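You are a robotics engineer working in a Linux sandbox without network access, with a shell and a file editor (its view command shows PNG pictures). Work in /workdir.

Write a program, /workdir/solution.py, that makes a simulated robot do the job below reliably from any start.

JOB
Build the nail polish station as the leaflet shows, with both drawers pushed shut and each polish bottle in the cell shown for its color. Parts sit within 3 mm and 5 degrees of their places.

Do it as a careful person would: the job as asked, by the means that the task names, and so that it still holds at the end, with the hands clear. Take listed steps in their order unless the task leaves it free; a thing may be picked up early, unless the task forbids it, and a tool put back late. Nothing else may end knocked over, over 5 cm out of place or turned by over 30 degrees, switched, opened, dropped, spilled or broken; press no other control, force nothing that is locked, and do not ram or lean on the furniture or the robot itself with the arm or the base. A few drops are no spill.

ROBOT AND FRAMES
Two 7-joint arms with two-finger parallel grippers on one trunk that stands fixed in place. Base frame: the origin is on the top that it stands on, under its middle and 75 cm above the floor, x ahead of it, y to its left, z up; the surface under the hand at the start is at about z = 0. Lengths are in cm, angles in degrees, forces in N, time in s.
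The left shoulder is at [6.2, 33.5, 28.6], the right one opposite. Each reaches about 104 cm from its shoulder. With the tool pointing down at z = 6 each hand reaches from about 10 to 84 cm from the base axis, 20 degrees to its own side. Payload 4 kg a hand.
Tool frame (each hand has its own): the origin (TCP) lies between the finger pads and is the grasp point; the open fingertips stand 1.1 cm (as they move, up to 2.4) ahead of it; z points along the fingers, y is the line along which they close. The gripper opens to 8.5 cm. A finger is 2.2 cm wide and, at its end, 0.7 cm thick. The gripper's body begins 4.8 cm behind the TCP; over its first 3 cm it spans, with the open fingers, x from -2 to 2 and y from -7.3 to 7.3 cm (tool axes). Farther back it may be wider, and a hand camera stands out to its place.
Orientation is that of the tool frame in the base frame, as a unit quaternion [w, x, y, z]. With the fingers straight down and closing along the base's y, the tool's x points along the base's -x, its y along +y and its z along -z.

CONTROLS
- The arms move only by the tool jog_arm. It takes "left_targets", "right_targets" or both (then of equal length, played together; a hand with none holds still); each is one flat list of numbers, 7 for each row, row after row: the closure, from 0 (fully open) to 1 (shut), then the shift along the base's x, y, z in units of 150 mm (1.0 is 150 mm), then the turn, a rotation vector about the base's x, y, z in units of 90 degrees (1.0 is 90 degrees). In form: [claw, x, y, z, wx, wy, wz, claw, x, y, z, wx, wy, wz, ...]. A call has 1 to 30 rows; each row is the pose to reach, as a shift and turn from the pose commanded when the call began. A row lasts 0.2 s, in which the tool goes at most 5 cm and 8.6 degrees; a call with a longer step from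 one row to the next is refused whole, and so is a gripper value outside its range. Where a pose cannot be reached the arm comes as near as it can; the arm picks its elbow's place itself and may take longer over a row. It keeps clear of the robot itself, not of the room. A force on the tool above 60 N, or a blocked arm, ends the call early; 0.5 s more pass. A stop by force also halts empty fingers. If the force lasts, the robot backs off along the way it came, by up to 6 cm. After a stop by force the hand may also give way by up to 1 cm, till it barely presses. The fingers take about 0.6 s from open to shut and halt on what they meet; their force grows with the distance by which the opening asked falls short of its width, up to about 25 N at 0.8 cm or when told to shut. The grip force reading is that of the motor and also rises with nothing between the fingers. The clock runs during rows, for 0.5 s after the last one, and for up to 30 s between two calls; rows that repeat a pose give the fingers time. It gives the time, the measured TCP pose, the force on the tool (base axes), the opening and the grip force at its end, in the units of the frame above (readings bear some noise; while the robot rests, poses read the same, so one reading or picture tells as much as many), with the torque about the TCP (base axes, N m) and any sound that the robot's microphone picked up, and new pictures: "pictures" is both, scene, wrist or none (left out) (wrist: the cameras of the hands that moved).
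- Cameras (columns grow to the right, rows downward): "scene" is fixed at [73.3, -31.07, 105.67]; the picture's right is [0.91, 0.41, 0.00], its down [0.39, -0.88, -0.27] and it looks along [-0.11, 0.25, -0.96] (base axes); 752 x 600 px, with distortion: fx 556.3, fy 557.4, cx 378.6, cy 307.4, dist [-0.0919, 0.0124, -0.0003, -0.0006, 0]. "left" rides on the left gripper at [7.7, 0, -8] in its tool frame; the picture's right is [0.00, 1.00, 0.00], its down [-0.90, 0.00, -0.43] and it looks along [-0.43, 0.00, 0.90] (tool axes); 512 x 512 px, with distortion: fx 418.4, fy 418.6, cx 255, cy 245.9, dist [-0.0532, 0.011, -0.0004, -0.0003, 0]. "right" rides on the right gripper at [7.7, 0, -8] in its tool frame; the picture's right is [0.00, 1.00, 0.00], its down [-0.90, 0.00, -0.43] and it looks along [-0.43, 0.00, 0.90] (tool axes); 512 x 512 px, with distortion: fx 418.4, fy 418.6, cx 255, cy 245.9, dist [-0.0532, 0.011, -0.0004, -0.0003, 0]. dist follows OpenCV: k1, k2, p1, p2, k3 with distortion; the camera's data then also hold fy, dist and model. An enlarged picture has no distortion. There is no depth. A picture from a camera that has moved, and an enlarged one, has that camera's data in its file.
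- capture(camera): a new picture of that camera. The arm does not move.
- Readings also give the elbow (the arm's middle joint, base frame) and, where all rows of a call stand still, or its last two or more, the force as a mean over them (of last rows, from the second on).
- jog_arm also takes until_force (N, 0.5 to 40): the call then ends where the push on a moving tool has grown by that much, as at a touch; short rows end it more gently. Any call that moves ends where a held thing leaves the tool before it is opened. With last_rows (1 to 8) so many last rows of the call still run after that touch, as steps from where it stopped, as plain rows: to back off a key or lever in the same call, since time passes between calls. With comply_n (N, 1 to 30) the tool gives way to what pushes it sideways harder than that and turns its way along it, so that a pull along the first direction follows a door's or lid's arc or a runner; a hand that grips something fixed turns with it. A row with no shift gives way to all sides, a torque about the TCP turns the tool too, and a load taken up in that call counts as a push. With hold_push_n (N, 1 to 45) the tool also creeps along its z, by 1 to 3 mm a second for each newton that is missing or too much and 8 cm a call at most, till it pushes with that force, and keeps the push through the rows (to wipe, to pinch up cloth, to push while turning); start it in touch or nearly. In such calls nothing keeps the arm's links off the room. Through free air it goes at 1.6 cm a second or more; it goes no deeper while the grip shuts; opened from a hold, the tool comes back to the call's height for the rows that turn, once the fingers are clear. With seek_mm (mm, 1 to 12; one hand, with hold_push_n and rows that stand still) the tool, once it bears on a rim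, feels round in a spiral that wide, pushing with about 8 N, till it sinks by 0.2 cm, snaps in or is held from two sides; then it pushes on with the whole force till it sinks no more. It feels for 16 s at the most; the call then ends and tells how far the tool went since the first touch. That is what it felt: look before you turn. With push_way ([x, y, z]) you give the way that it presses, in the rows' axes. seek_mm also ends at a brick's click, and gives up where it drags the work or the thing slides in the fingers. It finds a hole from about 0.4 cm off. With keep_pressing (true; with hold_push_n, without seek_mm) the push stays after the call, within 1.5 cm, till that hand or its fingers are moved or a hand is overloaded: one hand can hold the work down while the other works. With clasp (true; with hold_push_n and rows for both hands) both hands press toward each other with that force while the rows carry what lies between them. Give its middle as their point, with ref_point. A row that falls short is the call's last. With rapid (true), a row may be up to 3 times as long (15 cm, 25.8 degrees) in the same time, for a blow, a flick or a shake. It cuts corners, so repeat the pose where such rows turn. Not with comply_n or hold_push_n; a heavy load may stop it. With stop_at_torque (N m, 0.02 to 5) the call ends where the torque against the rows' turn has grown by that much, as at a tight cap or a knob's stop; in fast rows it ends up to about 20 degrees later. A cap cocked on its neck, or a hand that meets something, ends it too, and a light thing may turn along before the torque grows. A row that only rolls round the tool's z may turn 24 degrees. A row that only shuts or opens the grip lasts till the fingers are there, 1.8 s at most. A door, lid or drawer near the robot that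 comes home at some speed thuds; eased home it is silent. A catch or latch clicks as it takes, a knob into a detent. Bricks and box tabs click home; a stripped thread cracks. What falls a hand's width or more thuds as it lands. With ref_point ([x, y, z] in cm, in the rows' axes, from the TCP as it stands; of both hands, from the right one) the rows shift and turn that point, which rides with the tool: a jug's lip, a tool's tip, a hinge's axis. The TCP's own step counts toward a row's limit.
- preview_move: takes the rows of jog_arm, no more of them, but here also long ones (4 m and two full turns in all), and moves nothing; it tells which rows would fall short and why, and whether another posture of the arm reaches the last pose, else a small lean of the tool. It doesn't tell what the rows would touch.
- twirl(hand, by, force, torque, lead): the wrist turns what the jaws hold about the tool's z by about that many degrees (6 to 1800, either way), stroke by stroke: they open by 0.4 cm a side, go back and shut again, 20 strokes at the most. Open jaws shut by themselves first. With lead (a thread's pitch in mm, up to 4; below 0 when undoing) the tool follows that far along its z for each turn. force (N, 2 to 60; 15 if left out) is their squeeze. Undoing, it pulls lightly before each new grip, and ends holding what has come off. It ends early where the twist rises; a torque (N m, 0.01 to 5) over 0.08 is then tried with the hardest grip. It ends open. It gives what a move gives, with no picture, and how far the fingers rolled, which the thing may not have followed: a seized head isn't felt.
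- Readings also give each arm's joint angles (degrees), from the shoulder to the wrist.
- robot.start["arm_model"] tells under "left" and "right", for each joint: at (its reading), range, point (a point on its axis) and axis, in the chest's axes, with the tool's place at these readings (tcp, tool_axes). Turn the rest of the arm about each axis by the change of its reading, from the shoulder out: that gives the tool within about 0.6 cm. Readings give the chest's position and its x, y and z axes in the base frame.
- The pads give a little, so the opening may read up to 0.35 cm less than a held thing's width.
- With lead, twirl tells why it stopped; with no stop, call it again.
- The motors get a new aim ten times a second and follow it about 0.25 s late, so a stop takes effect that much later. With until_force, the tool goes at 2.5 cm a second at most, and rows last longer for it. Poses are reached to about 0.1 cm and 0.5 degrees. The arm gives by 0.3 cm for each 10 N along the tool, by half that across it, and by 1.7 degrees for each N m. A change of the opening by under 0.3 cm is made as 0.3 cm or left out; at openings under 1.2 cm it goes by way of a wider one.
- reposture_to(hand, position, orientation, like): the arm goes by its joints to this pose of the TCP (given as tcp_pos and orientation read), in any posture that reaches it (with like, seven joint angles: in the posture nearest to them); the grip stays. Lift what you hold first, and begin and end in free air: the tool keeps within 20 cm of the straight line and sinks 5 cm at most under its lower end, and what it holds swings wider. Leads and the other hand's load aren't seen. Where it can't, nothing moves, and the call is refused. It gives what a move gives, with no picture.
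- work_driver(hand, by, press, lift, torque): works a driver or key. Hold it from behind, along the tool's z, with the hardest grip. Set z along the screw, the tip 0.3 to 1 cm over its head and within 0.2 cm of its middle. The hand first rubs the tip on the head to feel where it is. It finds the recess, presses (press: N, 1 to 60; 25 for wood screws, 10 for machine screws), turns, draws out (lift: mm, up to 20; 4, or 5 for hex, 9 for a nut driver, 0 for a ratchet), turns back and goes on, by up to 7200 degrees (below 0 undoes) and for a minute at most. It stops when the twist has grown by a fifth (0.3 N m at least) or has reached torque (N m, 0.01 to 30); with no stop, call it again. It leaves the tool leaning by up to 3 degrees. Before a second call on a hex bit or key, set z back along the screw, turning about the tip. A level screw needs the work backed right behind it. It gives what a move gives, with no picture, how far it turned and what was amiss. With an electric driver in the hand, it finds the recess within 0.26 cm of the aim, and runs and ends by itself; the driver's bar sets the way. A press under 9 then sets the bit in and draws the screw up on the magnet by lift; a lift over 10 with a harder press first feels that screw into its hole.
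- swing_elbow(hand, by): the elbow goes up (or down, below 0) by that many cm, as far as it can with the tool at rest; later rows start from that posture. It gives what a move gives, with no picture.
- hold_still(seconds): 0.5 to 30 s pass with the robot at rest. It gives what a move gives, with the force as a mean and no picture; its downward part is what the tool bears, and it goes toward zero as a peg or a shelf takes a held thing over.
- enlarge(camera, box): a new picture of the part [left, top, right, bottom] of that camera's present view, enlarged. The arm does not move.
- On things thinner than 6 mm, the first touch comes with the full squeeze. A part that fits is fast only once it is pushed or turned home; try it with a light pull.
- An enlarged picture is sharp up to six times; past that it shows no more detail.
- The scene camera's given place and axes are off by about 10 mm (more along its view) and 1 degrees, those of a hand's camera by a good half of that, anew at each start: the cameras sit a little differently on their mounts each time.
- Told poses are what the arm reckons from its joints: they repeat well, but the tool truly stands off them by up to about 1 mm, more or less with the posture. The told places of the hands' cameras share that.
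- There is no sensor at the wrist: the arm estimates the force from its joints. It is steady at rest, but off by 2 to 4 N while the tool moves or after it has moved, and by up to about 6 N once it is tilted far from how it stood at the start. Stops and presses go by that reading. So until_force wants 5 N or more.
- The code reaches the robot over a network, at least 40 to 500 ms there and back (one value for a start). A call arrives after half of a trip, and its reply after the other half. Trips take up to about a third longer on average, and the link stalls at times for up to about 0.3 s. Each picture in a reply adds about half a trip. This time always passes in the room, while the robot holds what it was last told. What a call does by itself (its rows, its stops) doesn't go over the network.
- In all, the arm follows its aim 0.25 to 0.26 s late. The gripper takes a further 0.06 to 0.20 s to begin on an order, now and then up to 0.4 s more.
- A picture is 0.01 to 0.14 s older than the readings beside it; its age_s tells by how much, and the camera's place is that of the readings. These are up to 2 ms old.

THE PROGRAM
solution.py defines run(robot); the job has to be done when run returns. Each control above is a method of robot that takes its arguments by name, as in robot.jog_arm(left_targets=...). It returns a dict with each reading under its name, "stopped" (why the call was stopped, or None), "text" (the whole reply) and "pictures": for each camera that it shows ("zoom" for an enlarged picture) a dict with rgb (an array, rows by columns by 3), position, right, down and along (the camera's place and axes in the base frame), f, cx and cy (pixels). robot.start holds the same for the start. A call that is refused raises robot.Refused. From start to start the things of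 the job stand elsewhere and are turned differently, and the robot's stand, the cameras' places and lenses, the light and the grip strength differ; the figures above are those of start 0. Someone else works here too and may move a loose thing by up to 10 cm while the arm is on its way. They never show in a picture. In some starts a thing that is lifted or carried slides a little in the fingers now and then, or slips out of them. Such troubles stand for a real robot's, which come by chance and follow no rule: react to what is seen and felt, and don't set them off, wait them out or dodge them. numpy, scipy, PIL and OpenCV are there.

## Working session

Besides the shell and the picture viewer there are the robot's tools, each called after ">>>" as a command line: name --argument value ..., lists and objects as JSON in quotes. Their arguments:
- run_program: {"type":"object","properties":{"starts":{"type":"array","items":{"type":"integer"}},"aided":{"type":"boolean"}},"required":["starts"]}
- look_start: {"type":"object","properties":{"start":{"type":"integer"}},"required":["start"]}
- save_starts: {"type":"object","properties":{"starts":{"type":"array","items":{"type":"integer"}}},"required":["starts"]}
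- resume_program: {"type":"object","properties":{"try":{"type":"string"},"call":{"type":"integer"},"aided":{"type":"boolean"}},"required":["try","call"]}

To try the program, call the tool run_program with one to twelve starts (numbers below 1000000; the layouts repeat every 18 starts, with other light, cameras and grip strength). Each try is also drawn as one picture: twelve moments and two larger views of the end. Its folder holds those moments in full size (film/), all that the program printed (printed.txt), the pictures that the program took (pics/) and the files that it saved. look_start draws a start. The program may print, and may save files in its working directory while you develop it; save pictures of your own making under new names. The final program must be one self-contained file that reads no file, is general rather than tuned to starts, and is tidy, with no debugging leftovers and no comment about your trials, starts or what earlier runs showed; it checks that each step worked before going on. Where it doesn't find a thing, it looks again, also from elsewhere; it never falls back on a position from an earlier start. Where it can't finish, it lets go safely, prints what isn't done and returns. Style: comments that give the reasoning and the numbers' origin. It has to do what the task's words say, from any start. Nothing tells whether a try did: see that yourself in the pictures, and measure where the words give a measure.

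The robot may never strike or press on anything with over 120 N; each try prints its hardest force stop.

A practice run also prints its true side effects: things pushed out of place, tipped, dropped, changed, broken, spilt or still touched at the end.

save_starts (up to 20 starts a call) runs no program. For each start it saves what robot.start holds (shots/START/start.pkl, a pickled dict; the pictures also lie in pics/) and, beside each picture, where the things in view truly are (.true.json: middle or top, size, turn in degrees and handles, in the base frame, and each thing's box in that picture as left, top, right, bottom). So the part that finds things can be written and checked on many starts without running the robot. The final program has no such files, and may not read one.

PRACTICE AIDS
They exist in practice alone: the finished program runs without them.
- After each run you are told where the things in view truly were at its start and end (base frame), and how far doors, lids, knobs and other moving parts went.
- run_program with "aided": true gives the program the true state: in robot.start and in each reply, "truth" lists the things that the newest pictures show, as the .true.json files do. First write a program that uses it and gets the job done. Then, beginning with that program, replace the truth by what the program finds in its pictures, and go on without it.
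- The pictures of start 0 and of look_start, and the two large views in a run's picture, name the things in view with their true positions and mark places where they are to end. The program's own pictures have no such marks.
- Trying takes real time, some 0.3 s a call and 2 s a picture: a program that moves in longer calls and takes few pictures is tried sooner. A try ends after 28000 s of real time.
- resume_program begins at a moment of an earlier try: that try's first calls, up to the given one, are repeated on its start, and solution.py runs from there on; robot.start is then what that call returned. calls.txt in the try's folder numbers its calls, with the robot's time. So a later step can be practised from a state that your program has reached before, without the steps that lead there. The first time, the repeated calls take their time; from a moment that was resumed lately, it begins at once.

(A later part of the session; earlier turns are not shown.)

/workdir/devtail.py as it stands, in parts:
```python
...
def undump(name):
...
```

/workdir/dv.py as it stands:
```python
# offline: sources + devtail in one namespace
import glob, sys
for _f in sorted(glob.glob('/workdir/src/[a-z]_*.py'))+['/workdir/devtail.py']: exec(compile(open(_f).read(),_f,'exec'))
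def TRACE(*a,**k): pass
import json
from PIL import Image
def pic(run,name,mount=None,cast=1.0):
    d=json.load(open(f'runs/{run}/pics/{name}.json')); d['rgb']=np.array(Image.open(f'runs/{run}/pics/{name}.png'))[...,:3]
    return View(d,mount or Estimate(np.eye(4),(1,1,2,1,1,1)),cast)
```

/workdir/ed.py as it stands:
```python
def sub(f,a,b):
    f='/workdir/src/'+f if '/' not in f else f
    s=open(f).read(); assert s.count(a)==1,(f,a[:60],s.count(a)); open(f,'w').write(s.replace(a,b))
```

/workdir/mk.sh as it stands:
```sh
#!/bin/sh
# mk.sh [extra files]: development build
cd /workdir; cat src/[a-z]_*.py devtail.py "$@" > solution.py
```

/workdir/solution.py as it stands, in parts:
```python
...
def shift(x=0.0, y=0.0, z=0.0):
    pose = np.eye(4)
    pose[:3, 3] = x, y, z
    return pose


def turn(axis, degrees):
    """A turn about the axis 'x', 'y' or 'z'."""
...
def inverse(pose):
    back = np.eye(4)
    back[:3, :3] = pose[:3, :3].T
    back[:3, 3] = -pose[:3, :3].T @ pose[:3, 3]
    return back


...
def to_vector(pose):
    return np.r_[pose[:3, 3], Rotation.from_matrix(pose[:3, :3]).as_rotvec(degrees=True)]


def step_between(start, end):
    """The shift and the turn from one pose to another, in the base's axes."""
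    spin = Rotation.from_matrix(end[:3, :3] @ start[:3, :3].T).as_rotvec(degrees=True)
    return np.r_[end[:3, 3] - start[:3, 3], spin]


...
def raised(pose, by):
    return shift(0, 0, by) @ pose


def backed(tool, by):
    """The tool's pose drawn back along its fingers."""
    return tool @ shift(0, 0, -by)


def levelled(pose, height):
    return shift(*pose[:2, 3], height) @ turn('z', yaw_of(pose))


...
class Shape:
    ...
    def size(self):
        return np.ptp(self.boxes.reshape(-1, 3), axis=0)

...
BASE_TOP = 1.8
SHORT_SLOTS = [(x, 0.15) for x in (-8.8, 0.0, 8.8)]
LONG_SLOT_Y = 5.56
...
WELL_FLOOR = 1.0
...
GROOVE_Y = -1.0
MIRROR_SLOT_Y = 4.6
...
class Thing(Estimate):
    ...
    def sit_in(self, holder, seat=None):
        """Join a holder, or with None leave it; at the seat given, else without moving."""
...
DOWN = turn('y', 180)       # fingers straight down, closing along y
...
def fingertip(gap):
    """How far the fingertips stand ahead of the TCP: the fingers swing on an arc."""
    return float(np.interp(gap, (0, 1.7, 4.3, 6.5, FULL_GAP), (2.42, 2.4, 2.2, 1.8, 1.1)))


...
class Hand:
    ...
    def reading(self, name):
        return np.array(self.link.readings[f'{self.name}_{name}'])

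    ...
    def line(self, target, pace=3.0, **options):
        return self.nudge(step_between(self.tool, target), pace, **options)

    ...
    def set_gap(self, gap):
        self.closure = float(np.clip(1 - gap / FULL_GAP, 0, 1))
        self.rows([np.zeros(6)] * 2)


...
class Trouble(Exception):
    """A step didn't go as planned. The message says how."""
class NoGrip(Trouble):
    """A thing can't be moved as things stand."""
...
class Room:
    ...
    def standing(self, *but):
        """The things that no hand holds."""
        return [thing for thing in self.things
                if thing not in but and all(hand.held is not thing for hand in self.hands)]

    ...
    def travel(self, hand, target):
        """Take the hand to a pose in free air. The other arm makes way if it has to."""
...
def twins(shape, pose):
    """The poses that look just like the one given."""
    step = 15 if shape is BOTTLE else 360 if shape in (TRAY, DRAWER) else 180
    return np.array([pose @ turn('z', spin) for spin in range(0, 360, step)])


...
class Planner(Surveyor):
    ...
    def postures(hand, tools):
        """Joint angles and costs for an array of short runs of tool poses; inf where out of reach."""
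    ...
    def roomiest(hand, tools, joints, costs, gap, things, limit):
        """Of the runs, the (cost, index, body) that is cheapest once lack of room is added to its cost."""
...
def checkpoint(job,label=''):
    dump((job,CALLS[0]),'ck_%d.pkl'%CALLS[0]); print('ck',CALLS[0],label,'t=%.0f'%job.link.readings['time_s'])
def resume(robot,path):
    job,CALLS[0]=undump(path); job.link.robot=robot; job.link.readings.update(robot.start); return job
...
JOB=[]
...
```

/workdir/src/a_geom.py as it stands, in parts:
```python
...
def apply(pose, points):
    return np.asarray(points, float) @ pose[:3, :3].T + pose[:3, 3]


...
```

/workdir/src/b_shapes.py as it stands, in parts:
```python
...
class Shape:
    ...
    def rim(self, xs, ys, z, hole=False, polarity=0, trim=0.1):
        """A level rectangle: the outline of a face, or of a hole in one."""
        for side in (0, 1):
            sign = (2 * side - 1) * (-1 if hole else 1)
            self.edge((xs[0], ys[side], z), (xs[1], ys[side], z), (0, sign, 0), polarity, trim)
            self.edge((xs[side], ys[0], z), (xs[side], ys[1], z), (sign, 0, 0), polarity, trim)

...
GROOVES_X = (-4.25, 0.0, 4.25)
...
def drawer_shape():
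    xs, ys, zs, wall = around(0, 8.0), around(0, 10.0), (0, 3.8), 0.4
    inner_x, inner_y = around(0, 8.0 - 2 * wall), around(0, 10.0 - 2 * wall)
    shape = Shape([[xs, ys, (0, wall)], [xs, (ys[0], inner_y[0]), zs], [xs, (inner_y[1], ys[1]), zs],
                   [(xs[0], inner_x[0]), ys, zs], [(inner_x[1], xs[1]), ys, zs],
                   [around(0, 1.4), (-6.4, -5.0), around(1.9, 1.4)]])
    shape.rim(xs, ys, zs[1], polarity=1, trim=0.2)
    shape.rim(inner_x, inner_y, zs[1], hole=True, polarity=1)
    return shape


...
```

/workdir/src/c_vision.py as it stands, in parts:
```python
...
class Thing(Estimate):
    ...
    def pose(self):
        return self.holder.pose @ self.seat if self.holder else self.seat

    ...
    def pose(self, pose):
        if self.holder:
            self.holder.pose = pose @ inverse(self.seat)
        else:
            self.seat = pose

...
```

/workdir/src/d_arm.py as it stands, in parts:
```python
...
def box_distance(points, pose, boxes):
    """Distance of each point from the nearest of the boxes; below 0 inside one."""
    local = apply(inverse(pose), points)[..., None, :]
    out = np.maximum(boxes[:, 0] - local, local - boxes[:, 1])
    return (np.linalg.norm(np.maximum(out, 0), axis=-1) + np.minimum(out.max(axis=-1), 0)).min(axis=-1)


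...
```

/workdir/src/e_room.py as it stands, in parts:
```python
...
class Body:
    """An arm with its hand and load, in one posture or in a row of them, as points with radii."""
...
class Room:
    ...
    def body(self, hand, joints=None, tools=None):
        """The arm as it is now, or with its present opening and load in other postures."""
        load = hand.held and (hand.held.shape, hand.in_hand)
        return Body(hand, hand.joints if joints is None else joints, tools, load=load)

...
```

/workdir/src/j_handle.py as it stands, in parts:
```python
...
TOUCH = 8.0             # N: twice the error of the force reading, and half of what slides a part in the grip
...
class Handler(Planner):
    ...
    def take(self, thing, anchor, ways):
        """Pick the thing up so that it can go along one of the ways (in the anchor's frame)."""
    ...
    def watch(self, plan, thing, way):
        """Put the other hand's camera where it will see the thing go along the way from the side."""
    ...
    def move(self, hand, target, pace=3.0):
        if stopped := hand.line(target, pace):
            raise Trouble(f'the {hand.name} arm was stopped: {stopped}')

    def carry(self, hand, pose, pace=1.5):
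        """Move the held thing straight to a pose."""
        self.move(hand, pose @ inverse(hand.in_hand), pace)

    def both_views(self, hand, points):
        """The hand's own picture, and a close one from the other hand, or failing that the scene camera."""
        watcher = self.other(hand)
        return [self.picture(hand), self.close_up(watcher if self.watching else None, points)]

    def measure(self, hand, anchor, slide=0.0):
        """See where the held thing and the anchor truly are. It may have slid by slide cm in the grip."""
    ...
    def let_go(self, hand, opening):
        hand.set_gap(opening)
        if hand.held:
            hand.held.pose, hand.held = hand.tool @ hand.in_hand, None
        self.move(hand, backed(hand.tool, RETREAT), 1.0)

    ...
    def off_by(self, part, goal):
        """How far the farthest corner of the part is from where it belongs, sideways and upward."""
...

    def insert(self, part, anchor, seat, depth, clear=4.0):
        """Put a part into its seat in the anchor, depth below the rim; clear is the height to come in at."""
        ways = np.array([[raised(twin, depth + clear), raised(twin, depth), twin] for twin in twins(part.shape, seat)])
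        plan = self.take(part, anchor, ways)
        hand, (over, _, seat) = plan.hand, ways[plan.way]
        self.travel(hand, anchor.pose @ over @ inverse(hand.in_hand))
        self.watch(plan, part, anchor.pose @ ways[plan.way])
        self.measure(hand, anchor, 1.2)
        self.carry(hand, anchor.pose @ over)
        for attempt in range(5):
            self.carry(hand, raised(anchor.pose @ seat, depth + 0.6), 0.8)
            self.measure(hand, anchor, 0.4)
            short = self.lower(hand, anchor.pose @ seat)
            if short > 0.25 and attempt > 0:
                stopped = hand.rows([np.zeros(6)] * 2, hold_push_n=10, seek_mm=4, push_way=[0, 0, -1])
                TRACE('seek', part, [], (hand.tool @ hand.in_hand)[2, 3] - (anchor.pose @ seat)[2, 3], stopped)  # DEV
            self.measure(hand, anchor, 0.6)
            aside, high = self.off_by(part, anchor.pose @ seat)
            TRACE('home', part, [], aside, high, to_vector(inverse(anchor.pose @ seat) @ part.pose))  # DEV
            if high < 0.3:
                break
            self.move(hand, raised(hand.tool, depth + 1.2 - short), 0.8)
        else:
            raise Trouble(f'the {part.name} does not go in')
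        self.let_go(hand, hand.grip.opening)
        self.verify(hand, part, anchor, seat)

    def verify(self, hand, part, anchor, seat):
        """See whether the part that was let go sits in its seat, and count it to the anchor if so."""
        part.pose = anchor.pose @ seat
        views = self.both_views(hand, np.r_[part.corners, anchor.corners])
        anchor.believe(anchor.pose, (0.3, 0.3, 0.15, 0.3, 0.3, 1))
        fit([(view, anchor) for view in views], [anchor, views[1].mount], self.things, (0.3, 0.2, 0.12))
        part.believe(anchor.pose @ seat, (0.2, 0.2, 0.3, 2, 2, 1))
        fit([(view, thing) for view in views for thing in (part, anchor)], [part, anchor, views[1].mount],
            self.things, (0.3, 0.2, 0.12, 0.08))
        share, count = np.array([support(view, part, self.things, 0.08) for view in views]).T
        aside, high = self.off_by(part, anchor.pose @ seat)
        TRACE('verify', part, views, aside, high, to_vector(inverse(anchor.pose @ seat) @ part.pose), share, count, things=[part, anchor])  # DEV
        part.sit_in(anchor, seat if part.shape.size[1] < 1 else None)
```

View /workdir/v/top.png

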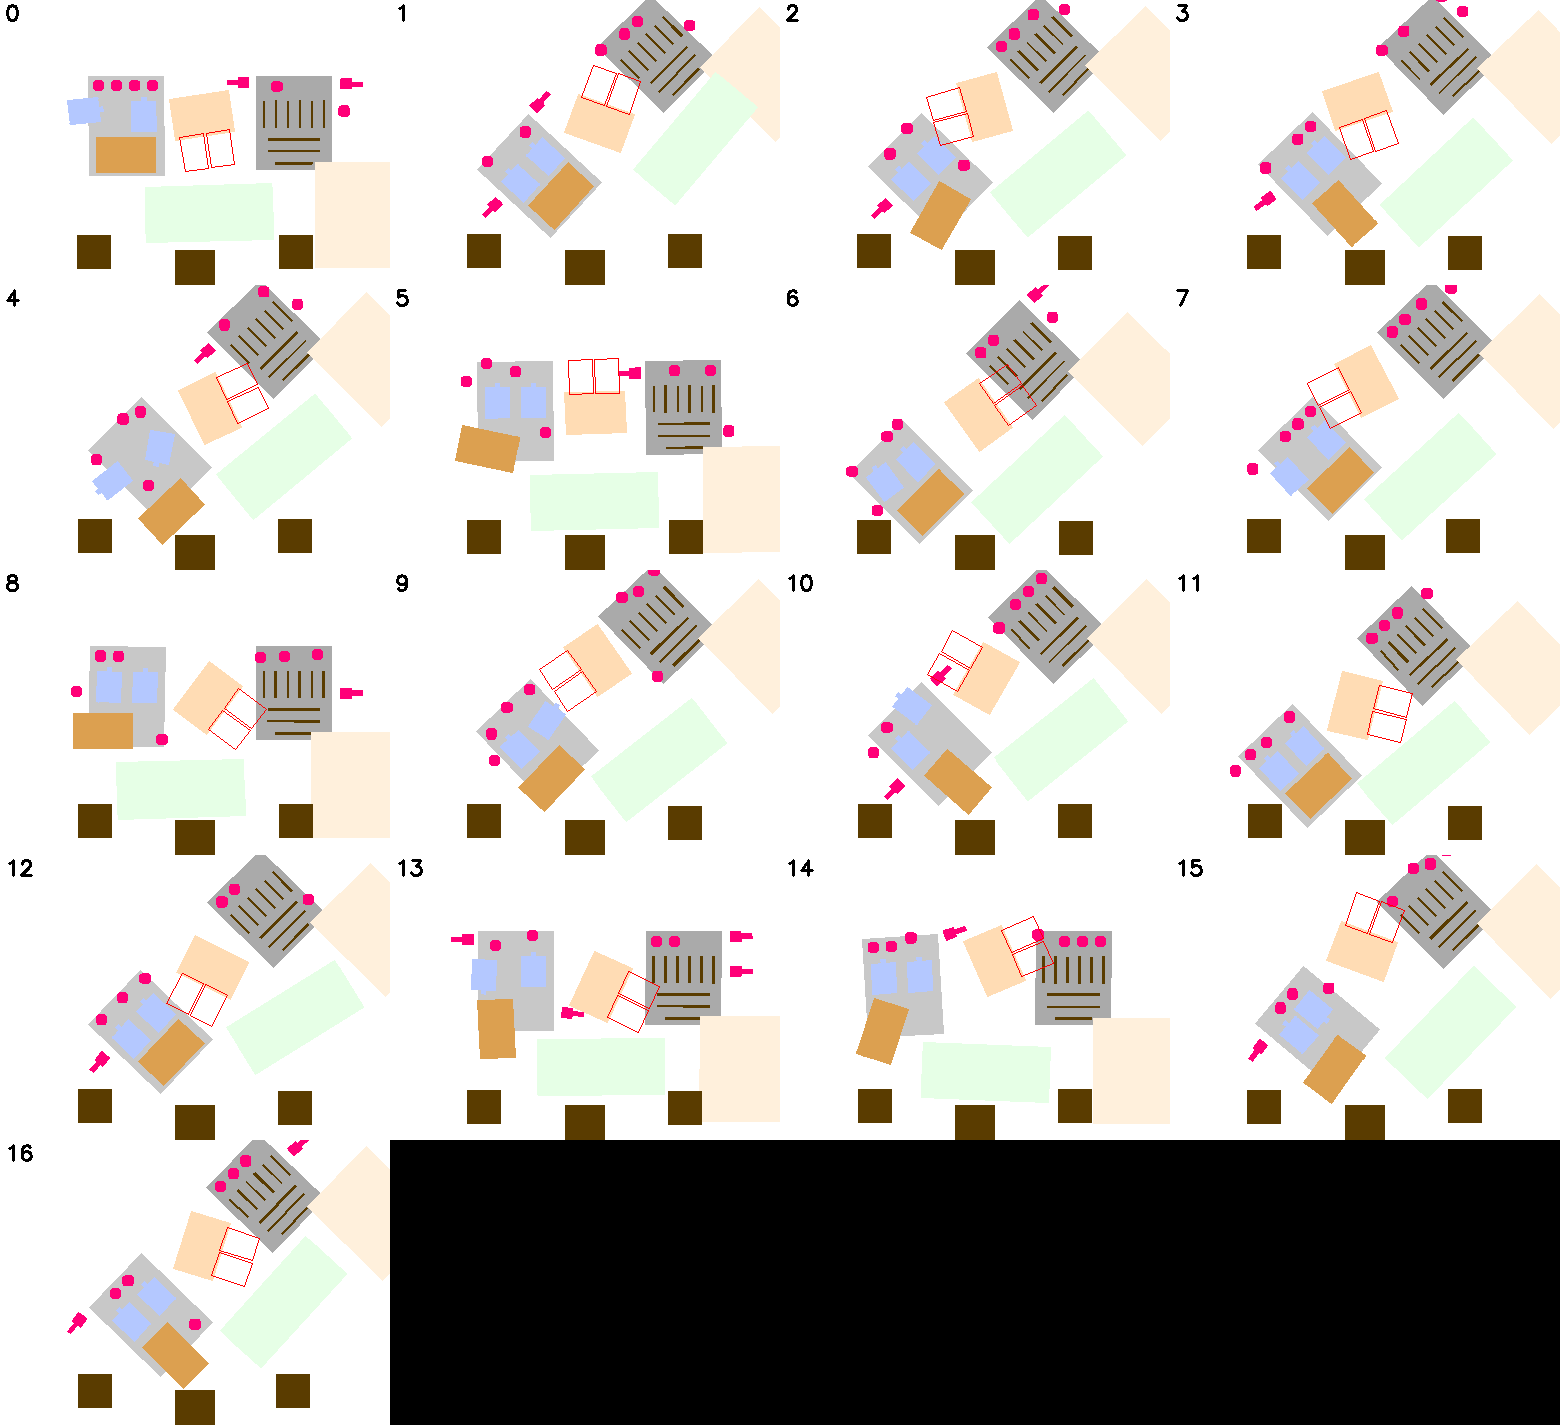

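```bash
cd /workdir; python - <<'E'
from ed import sub
f='j_handle.py'
sub(f,'''    def both_views(self''','''    def aim(self, hand, pose):
        """Bring the held thing to a pose exactly. The joints stick, so go on till the readings agree."""
        for _ in range(6):
            hand.held.pose = hand.tool @ hand.in_hand
            TRACE('aim', hand.held, [], self.off_by(hand.held, pose), step_between(hand.tool, pose @ inverse(hand.in_hand)))  # DEV
            if self.off_by(hand.held, pose)[0] < 0.04:
                return
            self.carry(hand, pose, 0.8)

    def both_views(self''')
sub(f,'''    def insert(self, part, anchor, seat, depth, clear=4.0):
        """Put a part into its seat in the anchor, depth below the rim; clear is the height to come in at."""
        ways = np.array([[raised(twin, depth + clear), raised(twin, depth), twin] for twin in twins(part.shape, seat)])
        plan = self.take(part, anchor, ways)
        hand, (over, _, seat) = plan.hand, ways[plan.way]
        self.travel(hand, anchor.pose @ over @ inverse(hand.in_hand))
        self.watch(plan, part, anchor.pose @ ways[plan.way])
        self.measure(hand, anchor, 1.2)
        self.carry(hand, anchor.pose @ over)
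        for attempt in range(5):
            self.carry(hand, raised(anchor.pose @ seat, depth + 0.6), 0.8)
            self.measure(hand, anchor, 0.4)
''','''    def bring(self, part, anchor, ways):
        """Fetch a part to the beginning of one of the ways. Returns the hand and the way."""
        plan = self.take(part, anchor, ways)
        hand, way = plan.hand, ways[plan.way]
        self.travel(hand, anchor.pose @ way[0] @ inverse(hand.in_hand))
        self.watch(plan, part, anchor.pose @ way)
        self.measure(hand, anchor, 1.2)
        self.carry(hand, anchor.pose @ way[0])
        return hand, way

    def insert(self, part, anchor, seat, depth, clear=4.0):
        """Put a part into its seat in the anchor, depth below the rim; clear is the height to come in at."""
        ways = np.array([[raised(twin, depth + clear), raised(twin, depth), twin] for twin in twins(part.shape, seat)])
        hand, (_, _, seat) = self.bring(part, anchor, ways)
        checkpoint(self, 'over')  # DEV
        for attempt in range(5):
            self.carry(hand, raised(anchor.pose @ seat, depth + 0.6), 0.8)
            self.measure(hand, anchor, 0.4)
            self.aim(hand, raised(anchor.pose @ seat, depth + 0.3))
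''')
sub(f,'''        part.sit_in(anchor, seat if part.shape.size[1] < 1 else None)
''','''        part.sit_in(anchor, seat)
''')
E
cat > src/k_build.py <<'E'
# --------------------------------------------------------------------------
# The leaflet's steps.
# --------------------------------------------------------------------------

SLOT_FLOOR = 0.8
TRAY_SEAT = shift(0, 0.6, 5.8)
DRAWER_SEATS = [shift(x, 0.26, BASE_TOP) for x in (-4.4, 4.4)]
CELLS = {colour: shift(x, y, WELL_FLOOR)
         for y, row in ((1.1, ('teal', 'blue', 'purple', 'pink')), (-3.1, ('red', 'orange', 'yellow', 'green')))
         for colour, x in zip(row, (-6.35, -2.1, 2.1, 6.35))}
MIRROR_SEAT = shift(0, MIRROR_SLOT_Y, 1.5)


def drawn_out(seat, by):
    """A drawer drawn out, its front raised so that its back edge rides on the base and clears the tray."""
    return seat @ shift(0, 5 - by, 0) @ turn('x', -1.5) @ shift(0, -5, 0)


class Builder(Handler):

    def panels(self):
        for panel, (x, y) in zip(self.plates, [SHORT_SLOTS[k] for k in (1, 0, 2)]):
            self.insert(panel, self.base, shift(x, y, SLOT_FLOOR) @ turn('z', 90), BASE_TOP - SLOT_FLOOR)
            checkpoint(self, 'panel')  # DEV
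        self.insert(self.plates[3], self.base, shift(0, LONG_SLOT_Y, SLOT_FLOOR), BASE_TOP - SLOT_FLOOR)

    def slide_in(self, drawer, seat):
        """Set a drawer into its opening, far enough for it to rest there."""
        way = [raised(drawn_out(seat, 11.3), 4.2), drawn_out(seat, 11.3), drawn_out(seat, 5.7)]
        hand, (_, before, within) = self.bring(drawer, self.base, np.array([way]))
        checkpoint(self, 'over')  # DEV
        self.carry(hand, raised(self.base.pose @ before, 0.5), 0.8)
        for _ in range(5):
            self.measure(hand, self.base, 0.4)
            self.aim(hand, self.base.pose @ before)
            stopped = hand.line(self.base.pose @ drawn_out(seat, 8.3) @ inverse(hand.in_hand), 0.3, until_force=TOUCH)
            self.measure(hand, self.base, 1.2)
            miss = to_vector(inverse(self.base.pose @ drawn_out(seat, 8.3)) @ drawer.pose)
            TRACE('enter', drawer, [], miss, hand.reading('wrist_force'), stopped)  # DEV
            if miss[1] > -0.5:
                break
            self.carry(hand, raised(self.base.pose @ before, 0.2), 0.5)
        else:
            raise Trouble('the drawer does not go in')
        stopped = hand.line(self.base.pose @ within @ inverse(hand.in_hand), 0.3, until_force=TOUCH)
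        self.measure(hand, self.base, 0.6)
        TRACE('within', drawer, [], to_vector(inverse(self.base.pose @ within) @ drawer.pose), hand.reading('wrist_force'), stopped)  # DEV
        self.let_go(hand, hand.grip.opening)
        drawer.sit_in(self.base, seat @ shift(0, (inverse(self.base.pose @ seat) @ drawer.pose)[1, 3]))

    def push_shut(self, drawer, seat):
        """Push on a drawer's front with the fingers astride its knob."""
        gap, out = 3.4, (inverse(seat) @ drawer.seat)[1, 3]
        # Leaning out, the fingers reach under the tray with their corners and keep the hand off it.
        pushes = [backed(shift(0, -5, 1.6) @ turn('z', -90) @ turn('y', lean) @ shift(1.1) @ turn('z', flip) @ DOWN,
                         fingertip(gap)) for lean in (25, 35, 45) for flip in (0, 180)]
        stages = [shift(0, out - 2, 7), shift(0, out - 2), shift(0, 0.15)]
        runs = np.array([[seat @ stage @ push for stage in stages] for push in pushes])
        options = []
        for hand in self.hands:
            joints, costs = self.postures(hand, self.base.pose @ runs)
            costs += np.abs(joints[:, 0] - hand.joints).max(axis=1) / 200
            cost, index, _ = self.roomiest(hand, self.base.pose @ runs, joints, costs, gap, self.standing(drawer), np.inf)
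            options.append((cost, index, hand))
        cost, index, hand = min(options, key=lambda option: option[0])
        TRACE('push', drawer, [], cost, index, hand.name)  # DEV
        if index is None:
            raise NoGrip('no hand can get at the front of the drawer')
        above, behind, shut = runs[index]
        hand.set_gap(gap)
        self.travel(hand, self.base.pose @ above)
        self.move(hand, self.base.pose @ behind, 1.5)
        stopped = hand.line(self.base.pose @ shut, 0.5, until_force=15)
        TRACE('pushed', drawer, [], to_vector(inverse(self.base.pose @ shut) @ hand.tool), hand.reading('wrist_force'), stopped)  # DEV
        self.move(hand, self.base.pose @ seat @ shift(0, -3, 3) @ pushes[index], 1.5)
        self.verify(hand, drawer, self.base, seat)


E
cat > exp.py <<'E'
def run(robot):
    t0=time.time(); job=resume(robot,'/workdir/runs/014_start0/ck_192.pkl'); JOB.append(job)
    job.tray.seat=TRAY_SEAT; job.base.pose=levelled(job.base.pose,0)
    try:
        for d,s in zip(job.drawers,DRAWER_SEATS):
            job.slide_in(d,s); checkpoint(job,'half'); job.push_shut(d,s); checkpoint(job,'shut')
        job.insert(job.plates[4],job.tray,shift(0,GROOVE_Y,WELL_FLOOR),3.0); checkpoint(job,'long')
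    except Trouble as e: print('TROUBLE',e); checkpoint(job,'failed')
    print(round(time.time()-t0),round(time.process_time()))
E
./mk.sh exp.py; python -c "import ast;ast.parse(open('solution.py').read())"
python - <<'E'
exec(open('dv.py').read())
p=shift(0, -5, 1.6) @ turn('z', -90) @ turn('y', 25) @ shift(1.1)  @ DOWN
print(p[:3,3],p[:3,2], drawn_out(DRAWER_SEATS[0],11.3)[:3,3])
E
```

```text
[0 -6 1.14] [-0 0.42 -0.91] [-4.4 -11.04 1.93]
```

```bash
cd /workdir; python - <<'E'
from ed import sub
sub('k_build.py','shift(0, -5, 1.6) @','shift(0, -5, 2.0) @'); sub('k_build.py','(25, 35, 45)','(30, 38, 46)')
E
./mk.sh exp.py
```

```text
(no output)
```

>>> resume_program --try "014_start0" --call 192 --aided true

```text
start 0: the program ran to its end; ended at 381 s after 34 calls; force stops 0; side effects: none; picture: runs/015_start0/film.png
truly, at the start (base frame, cm): station base middle [51.5, -2.4, 0.9], turned -82.0 degrees; short panel middle [51.8, -43.0, 3.1], turned 90.0 degrees; short panel middle [51.8, -35.0, 3.1], turned 90.0 degrees; short panel middle [51.8, -27.0, 3.1], turned 90.0 degrees; long panel middle [43.5, -33.0, 3.1], turned 90.0 degrees; bamboo tray middle [38.2, 23.0, 2.8], turned 90.0 degrees; small drawer middle [51.7, 17.0, 2.7], turned 90.0 degrees; small drawer middle [53.0, 36.7, 2.6], turned 6.0 degrees; long divider middle [39.5, -33.0, 1.9], turned 90.0 degrees; short divider middle [51.8, -39.0, 1.9], turned 90.0 degrees; short divider middle [51.8, -31.0, 1.9], turned 90.0 degrees; short divider middle [51.8, -23.0, 1.9], turned 90.0 degrees; polish bottle middle [61.1, -27.3, 4.8], turned -125.0 degrees; polish bottle middle [61.5, 32.0, 4.4], turned 90.0 degrees; polish bottle middle [61.5, 20.0, 4.4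], turned 90.0 degrees; polish bottle middle [52.8, -49.7, 3.6], turned -80.0 degrees
truly, at the end (base frame, cm): station base middle [51.5, -2.4, 0.9], turned -82.0 degrees; short panel middle [52.9, -11.0, 3.5], turned 98.0 degrees; short panel middle [51.6, -2.3, 3.5], turned 99.0 degrees; bamboo tray middle [52.2, -2.2, 7.8], turned -81.0 degrees; small drawer middle [45.0, 1.2, 3.7], turned -81.0 degrees; small drawer middle [53.0, 36.7, 2.6], turned 6.0 degrees; long divider middle [39.5, -33.0, 1.9], turned 90.0 degrees; short divider middle [51.8, -39.0, 1.9], turned 90.0 degrees; short divider middle [51.8, -31.0, 1.9], turned 90.0 degrees; short divider middle [51.8, -23.0, 1.9], turned 90.0 degrees; polish bottle middle [61.1, -27.3, 4.8], turned -125.0 degrees; polish bottle middle [61.5, 32.0, 4.4], turned 90.0 degrees; polish bottle middle [61.5, 20.0, 4.4], turned 90.0 degrees; polish bottle middle [52.8, -49.7, 3.6], turned -80.0 degrees; polish bottle middle [61.5, 26.0, 4.4], turned 90.0 degrees; polish bottle middle [62.4, -14.4, 1.7], turned 0.0 degrees
ck 209 over t=362
ck 226 half t=381
TROUBLE no hand can get at the front of the drawer
ck 226 failed t=381
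86 5
```

```bash
cd /workdir; cut -c1-200 runs/015_start0/trace.txt; ls runs/015_start0/tr; cat > dbg.py <<'E'
exec(open('dv.py').read())
def why(body,things):
    points,radii=body.points(0.6,10); n=len(points)//len(body.tools); out=[]
    k=np.argmin(points[:,2]-radii); out.append(((points[:,2]-radii)[k],'table',k))
    for t in things:
        d=box_distance(points,t.pose,t.shape.boxes)-radii; k=d.argmin(); out.append((d[k],t.name,k))
    return ['%s %.2f pose%d at %s'%(nm,d,k//n,np.round(apply(inverse(body.tools[k//n]),points[k]),1)) for d,nm,k in sorted(out)[:2]]
E
python - <<'E'
exec(open('dbg.py').read())
job,_=undump('runs/015_start0/ck_226.pkl'); drawer=job.drawers[0]; seat=DRAWER_SEATS[0]; gap=3.4; out=(inverse(seat) @ drawer.seat)[1, 3]
pushes = [backed(shift(0, -5, 2.0) @ turn('z', -90) @ turn('y', lean) @ shift(1.1) @ turn('z', flip) @ DOWN,fingertip(gap)) for lean in (20,30,38,46) for flip in (0, 180)]
stages = [shift(0, out - 2, 7), shift(0, out - 2), shift(0, 0.15)]
runs = job.base.pose@np.array([[seat @ stage @ push for stage in stages] for push in pushes])
for h in job.hands:
    j,c=job.postures(h,runs)
    for i in range(len(runs)): print(h.name,i,c[i].round(2),why(Body(h,j[i],runs[i],gap),job.standing(drawer)))
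E
```

```text
1 c192 t326 plan drawer left [3.8 -2.9 3.92 -127.28 127.28 0] 0 0.65
2 c198 t342 settle drawer 1.0 216
3 c198 t342 approach drawer 0.24 1.14
4 c200 t344 settle drawer 1.0 166
5 c200 t344 approach drawer 0.23 1.08
6 c202 t347 grip drawer 0.4 0.4
7 c208 t360 measure drawer [-0.12 -0.01 0.09 0.33 -0.87 0.32] [0.73 51 0.85 91 0 0 0.87 535] [-0.01 0.03 0.05 0.08 -0.11 0.17]
8 c212 t364 measure drawer [-0.1 -0.01 0.07 0.29 -0.97 0.42] [0.98 51 0.75 77 0 0 0.87 497] [-0.01 0 0.03 0.12 -0.12 0.16]
9 c212 t364 aim drawer [0.17 0.48] [0.06 0.13 -0.47 0.29 -0.25 -0.01]
10 c213 t365 aim drawer [0.07 0.22] [-0.02 0.05 -0.16 -0.31 0.15 0.12]
11 c214 t366 aim drawer [0.06 0.08] [-0.02 0.03 -0.05 -0.09 0.17 0.11]
12 c215 t367 aim drawer [0.08 0.03] [0.03 0.04 -0.01 0.25 0.2 -0.23]
13 c216 t368 aim drawer [0.04 0.03] [0.02 0.01 -0.03 0.16 -0.04 -0.12]
14 c217 t369 aim drawer [0.11 -0.07] [-0.03 -0.07 0.11 -0.29 -0.08 0.12]
15 c221 t372 measure drawer [-0.02 -0.01 0.03 0.48 -2.03 0.57] [0.92 51 0.87 82 0 0 0.93 446] [-0.01 0.02 0.04 0.11 -0.11 0.19]
16 c221 t372 enter drawer [0.17 -0.12 0.08 0.85 -0.7 -0.23] [-1.3 -2.5 0.4] None
17 c224 t376 measure drawer [-0.03 -0.01 -0.02 0.7 -2.97 0.85] [1 51 0.97 86 0 24 0.92 383] [-0.01 0.01 0.05 0.1 -0.11 0.19]
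18 c224 t376 within drawer [0.22 -0.05 0.13 0.85 -0.46 -0.42] [-1.2 -4.6 1.3] None
19 c226 t381 push drawer inf None left
002_settle.jpg
004_settle.jpg
007_measure.jpg
008_measure.jpg
015_measure.jpg
017_measure.jpg
left 0 0.34 ['tray 0.07 pose2 at [1.1 -1.7 0.1]', 'short panel 1.18 pose2 at [1.1 3.1 1.6]']
left 1 0.34 ['tray 0.07 pose2 at [-1.1 1.7 0.1]', 'leaflet 0.66 pose1 at [9.9 1.8 -8.3]']
left 2 0.51 ['mast -3.63 pose1 at [4.9 -9.4 -60.5]', 'tray 0.44 pose2 at [1.1 -2 0.1]']
left 3 0.51 ['mast -3.62 pose1 at [-4.9 9.4 -60.5]', 'leaflet -1.10 pose1 at [9.9 0.6 -9.7]']
left 4 0.64 ['mast -9.60 pose1 at [6.5 -7.2 -60.9]', 'leaflet 0.48 pose1 at [0 0 -31]']
left 5 0.64 ['mast -9.59 pose1 at [-6.5 7.2 -60.9]', 'leaflet -2.27 pose1 at [9.9 1.8 -8.3]']
left 6 0.78 ['mast -11.25 pose1 at [8 -4.8 -55.4]', 'leaflet -4.13 pose1 at [0 0 -31]']
left 7 0.78 ['mast -11.24 pose1 at [-8 4.8 -55.4]', 'leaflet -4.12 pose1 at [-0 -0 -31]']
right 0 0.34 ['tray 0.07 pose2 at [1.1 -1.7 0.1]', 'short panel 1.18 pose2 at [1.1 3.1 1.6]']
right 1 0.34 ['tray 0.07 pose2 at [-1.1 1.7 0.1]', 'leaflet 0.66 pose1 at [9.9 1.8 -8.3]']
right 2 0.95 ['mast -6.24 pose1 at [1.2 -0.7 -62.4]', 'tray 0.44 pose2 at [1.1 -2 0.1]']
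right 3 0.96 ['mast -6.25 pose1 at [-1.2 0.7 -62.4]', 'leaflet -1.10 pose1 at [9.9 0.6 -9.7]']
right 4 1.44 ['mast -11.28 pose1 at [4.1 -4.7 -61.8]', 'leaflet 0.50 pose1 at [0 0 -30.9]']
right 5 1.44 ['mast -11.28 pose1 at [-4.1 4.7 -61.8]', 'leaflet -2.27 pose1 at [9.9 1.8 -8.3]']
right 6 1.79 ['mast -11.07 pose1 at [4.9 -6.8 -55.8]', 'leaflet -4.10 pose1 at [0 0 -30.9]']
right 7 1.79 ['mast -11.06 pose1 at [-4.8 6.8 -55.8]', 'leaflet -4.12 pose1 at [-0 -0 -30.9]']
```

View /workdir/runs/015_start0/tr/017_measure.jpg

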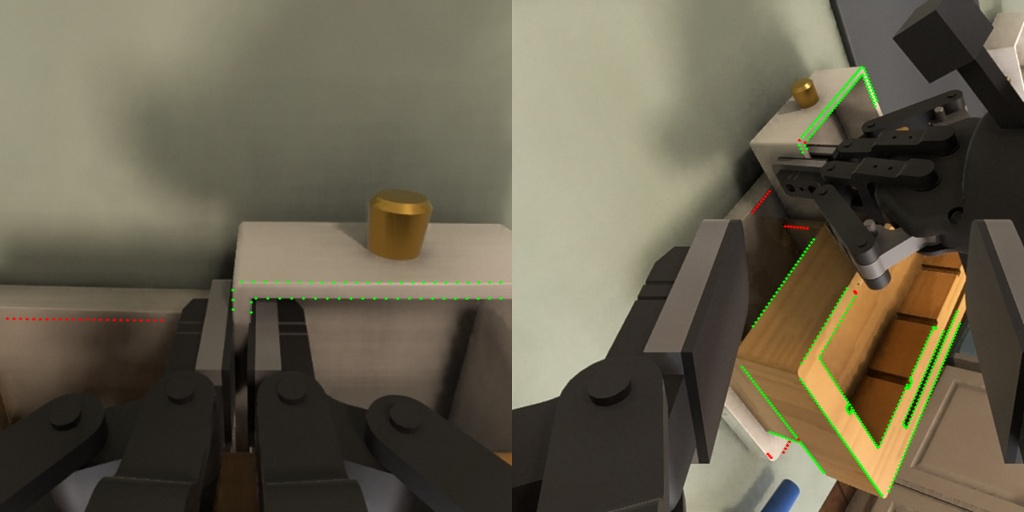

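View /workdir/runs/015_start0/tr/008_measure.jpg

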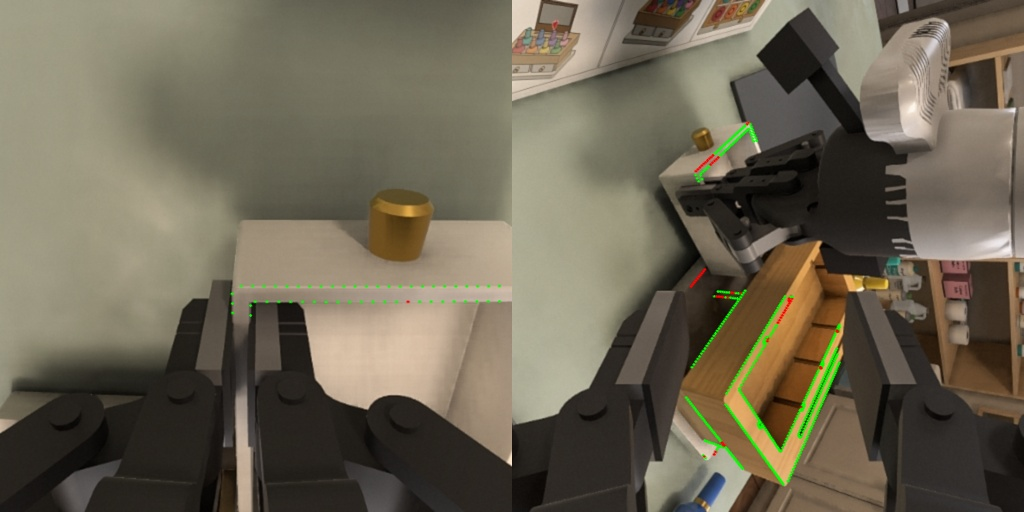

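```bash
cd /workdir; python - <<'E'
from ed import sub
sub('b_shapes.py','''    shape.rim(xs, ys, zs[1], polarity=1, trim=0.2)
''','''    shape.rim(xs, ys, zs[1], polarity=1, trim=0.2)
    shape.rim(xs, ys, 0.0, trim=0.2)
''')
s=open('src/k_build.py').read()
a=s.index('        """Push on a drawer'); b=s.index('        runs = np.array([[seat')
s=s[:a]+'''        """Push on a drawer's knob with the edge of the shut fingers."""
        gap, out = 0.0, (inverse(seat) @ drawer.seat)[1, 3]
        # The hand is wider than the fingers, so it leans out to keep off the tray.
        pushes = [backed(shift(0, -6.5, 1.5) @ turn('z', -90) @ turn('y', lean) @ shift(1.1) @ turn('z', flip) @ DOWN,
                         fingertip(gap)) for lean in (10, 20, 30) for flip in (0, 180)]
        stages = [shift(0, out - 1.2, 7), shift(0, out - 1.2), shift(0, 0.2)]
'''+s[b:]
open('src/k_build.py','w').write(s)
E
cat > exp.py <<'E'
def run(robot):
    t0=time.time(); job=resume(robot,'/workdir/runs/015_start0/ck_226.pkl'); JOB.append(job)
    try:
        job.push_shut(job.drawers[0],DRAWER_SEATS[0])
        for d,s in zip(job.drawers[1:],DRAWER_SEATS[1:]):
            job.slide_in(d,s); checkpoint(job,'half'); job.push_shut(d,s); checkpoint(job,'shut')
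        job.insert(job.plates[4],job.tray,shift(0,GROOVE_Y,WELL_FLOOR),3.0); checkpoint(job,'long')
        for p,x in zip(job.plates[5:8],GROOVES_X): job.insert(p,job.tray,shift(x,GROOVE_Y,WELL_FLOOR)@turn('z',90),3.0); checkpoint(job,'short')
    except Trouble as e: print('TROUBLE',e); checkpoint(job,'failed')
    print(round(time.time()-t0),round(time.process_time()))
E
./mk.sh exp.py
```

```text
(no output)
```

>>> resume_program --try "015_start0" --call 226 --aided true

```text
start 0: the program ran to its end; ended at 415 s after 24 calls; force stops 0; side effects: small drawer is still touched; picture: runs/016_start0/film.png
truly, at the start (base frame, cm): station base middle [51.5, -2.4, 0.9], turned -82.0 degrees; short panel middle [51.8, -43.0, 3.1], turned 90.0 degrees; short panel middle [51.8, -35.0, 3.1], turned 90.0 degrees; short panel middle [51.8, -27.0, 3.1], turned 90.0 degrees; long panel middle [43.5, -33.0, 3.1], turned 90.0 degrees; bamboo tray middle [38.2, 23.0, 2.8], turned 90.0 degrees; small drawer middle [51.7, 17.0, 2.7], turned 90.0 degrees; small drawer middle [53.0, 36.7, 2.6], turned 6.0 degrees; long divider middle [39.5, -33.0, 1.9], turned 90.0 degrees; short divider middle [51.8, -39.0, 1.9], turned 90.0 degrees; short divider middle [51.8, -31.0, 1.9], turned 90.0 degrees; short divider middle [51.8, -23.0, 1.9], turned 90.0 degrees; polish bottle middle [61.1, -27.3, 4.8], turned -125.0 degrees; polish bottle middle [61.5, 32.0, 4.4], turned 90.0 degrees; polish bottle middle [61.5, 20.0, 4.4], turned 90.0 degrees; polish bottle middle [52.8, -49.7, 3.6], turned -80.0 degrees
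truly, at the end (base frame, cm): station base middle [53.0, -1.1, 0.9], turned -93.0 degrees; short panel middle [52.7, -10.0, 3.5], turned 87.0 degrees; short panel middle [53.2, -1.2, 3.5], turned 87.0 degrees; long panel middle [58.6, -1.4, 3.5], turned 87.0 degrees; bamboo tray middle [53.8, -1.3, 8.0], turned -93.0 degrees; small drawer middle [52.7, 3.3, 3.7], turned -93.0 degrees; small drawer middle [50.5, -9.6, 11.8], turned -73.0 degrees; long divider middle [39.5, -33.0, 1.9], turned 90.0 degrees; short divider middle [51.8, -31.0, 1.9], turned 90.0 degrees; short divider middle [51.8, -23.0, 1.9], turned 90.0 degrees; polish bottle middle [61.1, -27.3, 4.8], turned -125.0 degrees; polish bottle middle [61.5, 32.0, 4.4], turned 90.0 degrees; polish bottle middle [61.5, 20.0, 4.4], turned 90.0 degrees; polish bottle middle [52.8, -49.7, 3.6], turned -80.0 degrees; polish bottle middle [61.5, 26.0, 4.4], turned 90.0 degrees; polish bottle middle [62.4, -14.4, 1.7], turned 0.0 degrees
TROUBLE the base is not where it should show in the pictures
ck 250 failed t=415
52 3
```

```bash
cd /workdir; cut -c1-200 runs/016_start0/trace.txt; ls runs/016_start0/tr; tail -26 runs/016_start0/calls.txt | head -9
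```

```text
1 c226 t381 push drawer 0.3 1 left
2 c232 t391 pushed drawer [0.38 0.01 -0.05 -0.01 0.63 0.02] [-6.7 -2.3 1.8] None
3 c235 t392 verify drawer 5.74 0.06 [0 -5.74 0 0 0 0] [0 0.06] [0 186]
4 c235 t392 plan drawer left [-3.8 -2.9 3.92 -127.28 127.28 0] 0 0.25
5 c240 t401 settle drawer 1.0 287
6 c240 t401 approach drawer 0.44 5.46
7 c242 t403 settle drawer 0.99 216
8 c242 t403 approach drawer 0.47 5.53
9 c244 t407 grip drawer 0.4 0.4
10 c250 t414 measure drawer [0.16 0.02 -0.35 -0.31 -3.82 -0.48] [0.92 73 0.94 266 0.03 37 0.13 350] [-0.02 0.03 -0.2 0.02 0.05 -0.02]
003_verify.jpg
005_settle.jpg
007_settle.jpg
010_measure.jpg
225 379.2 s jog_arm
226 381.2 s jog_arm
227 382.7 s jog_arm
228 383.6 s jog_arm
229 385.5 s reposture_to
230 386.3 s jog_arm
231 387.9 s jog_arm
232 391.5 s jog_arm
233 392.8 s jog_arm
```

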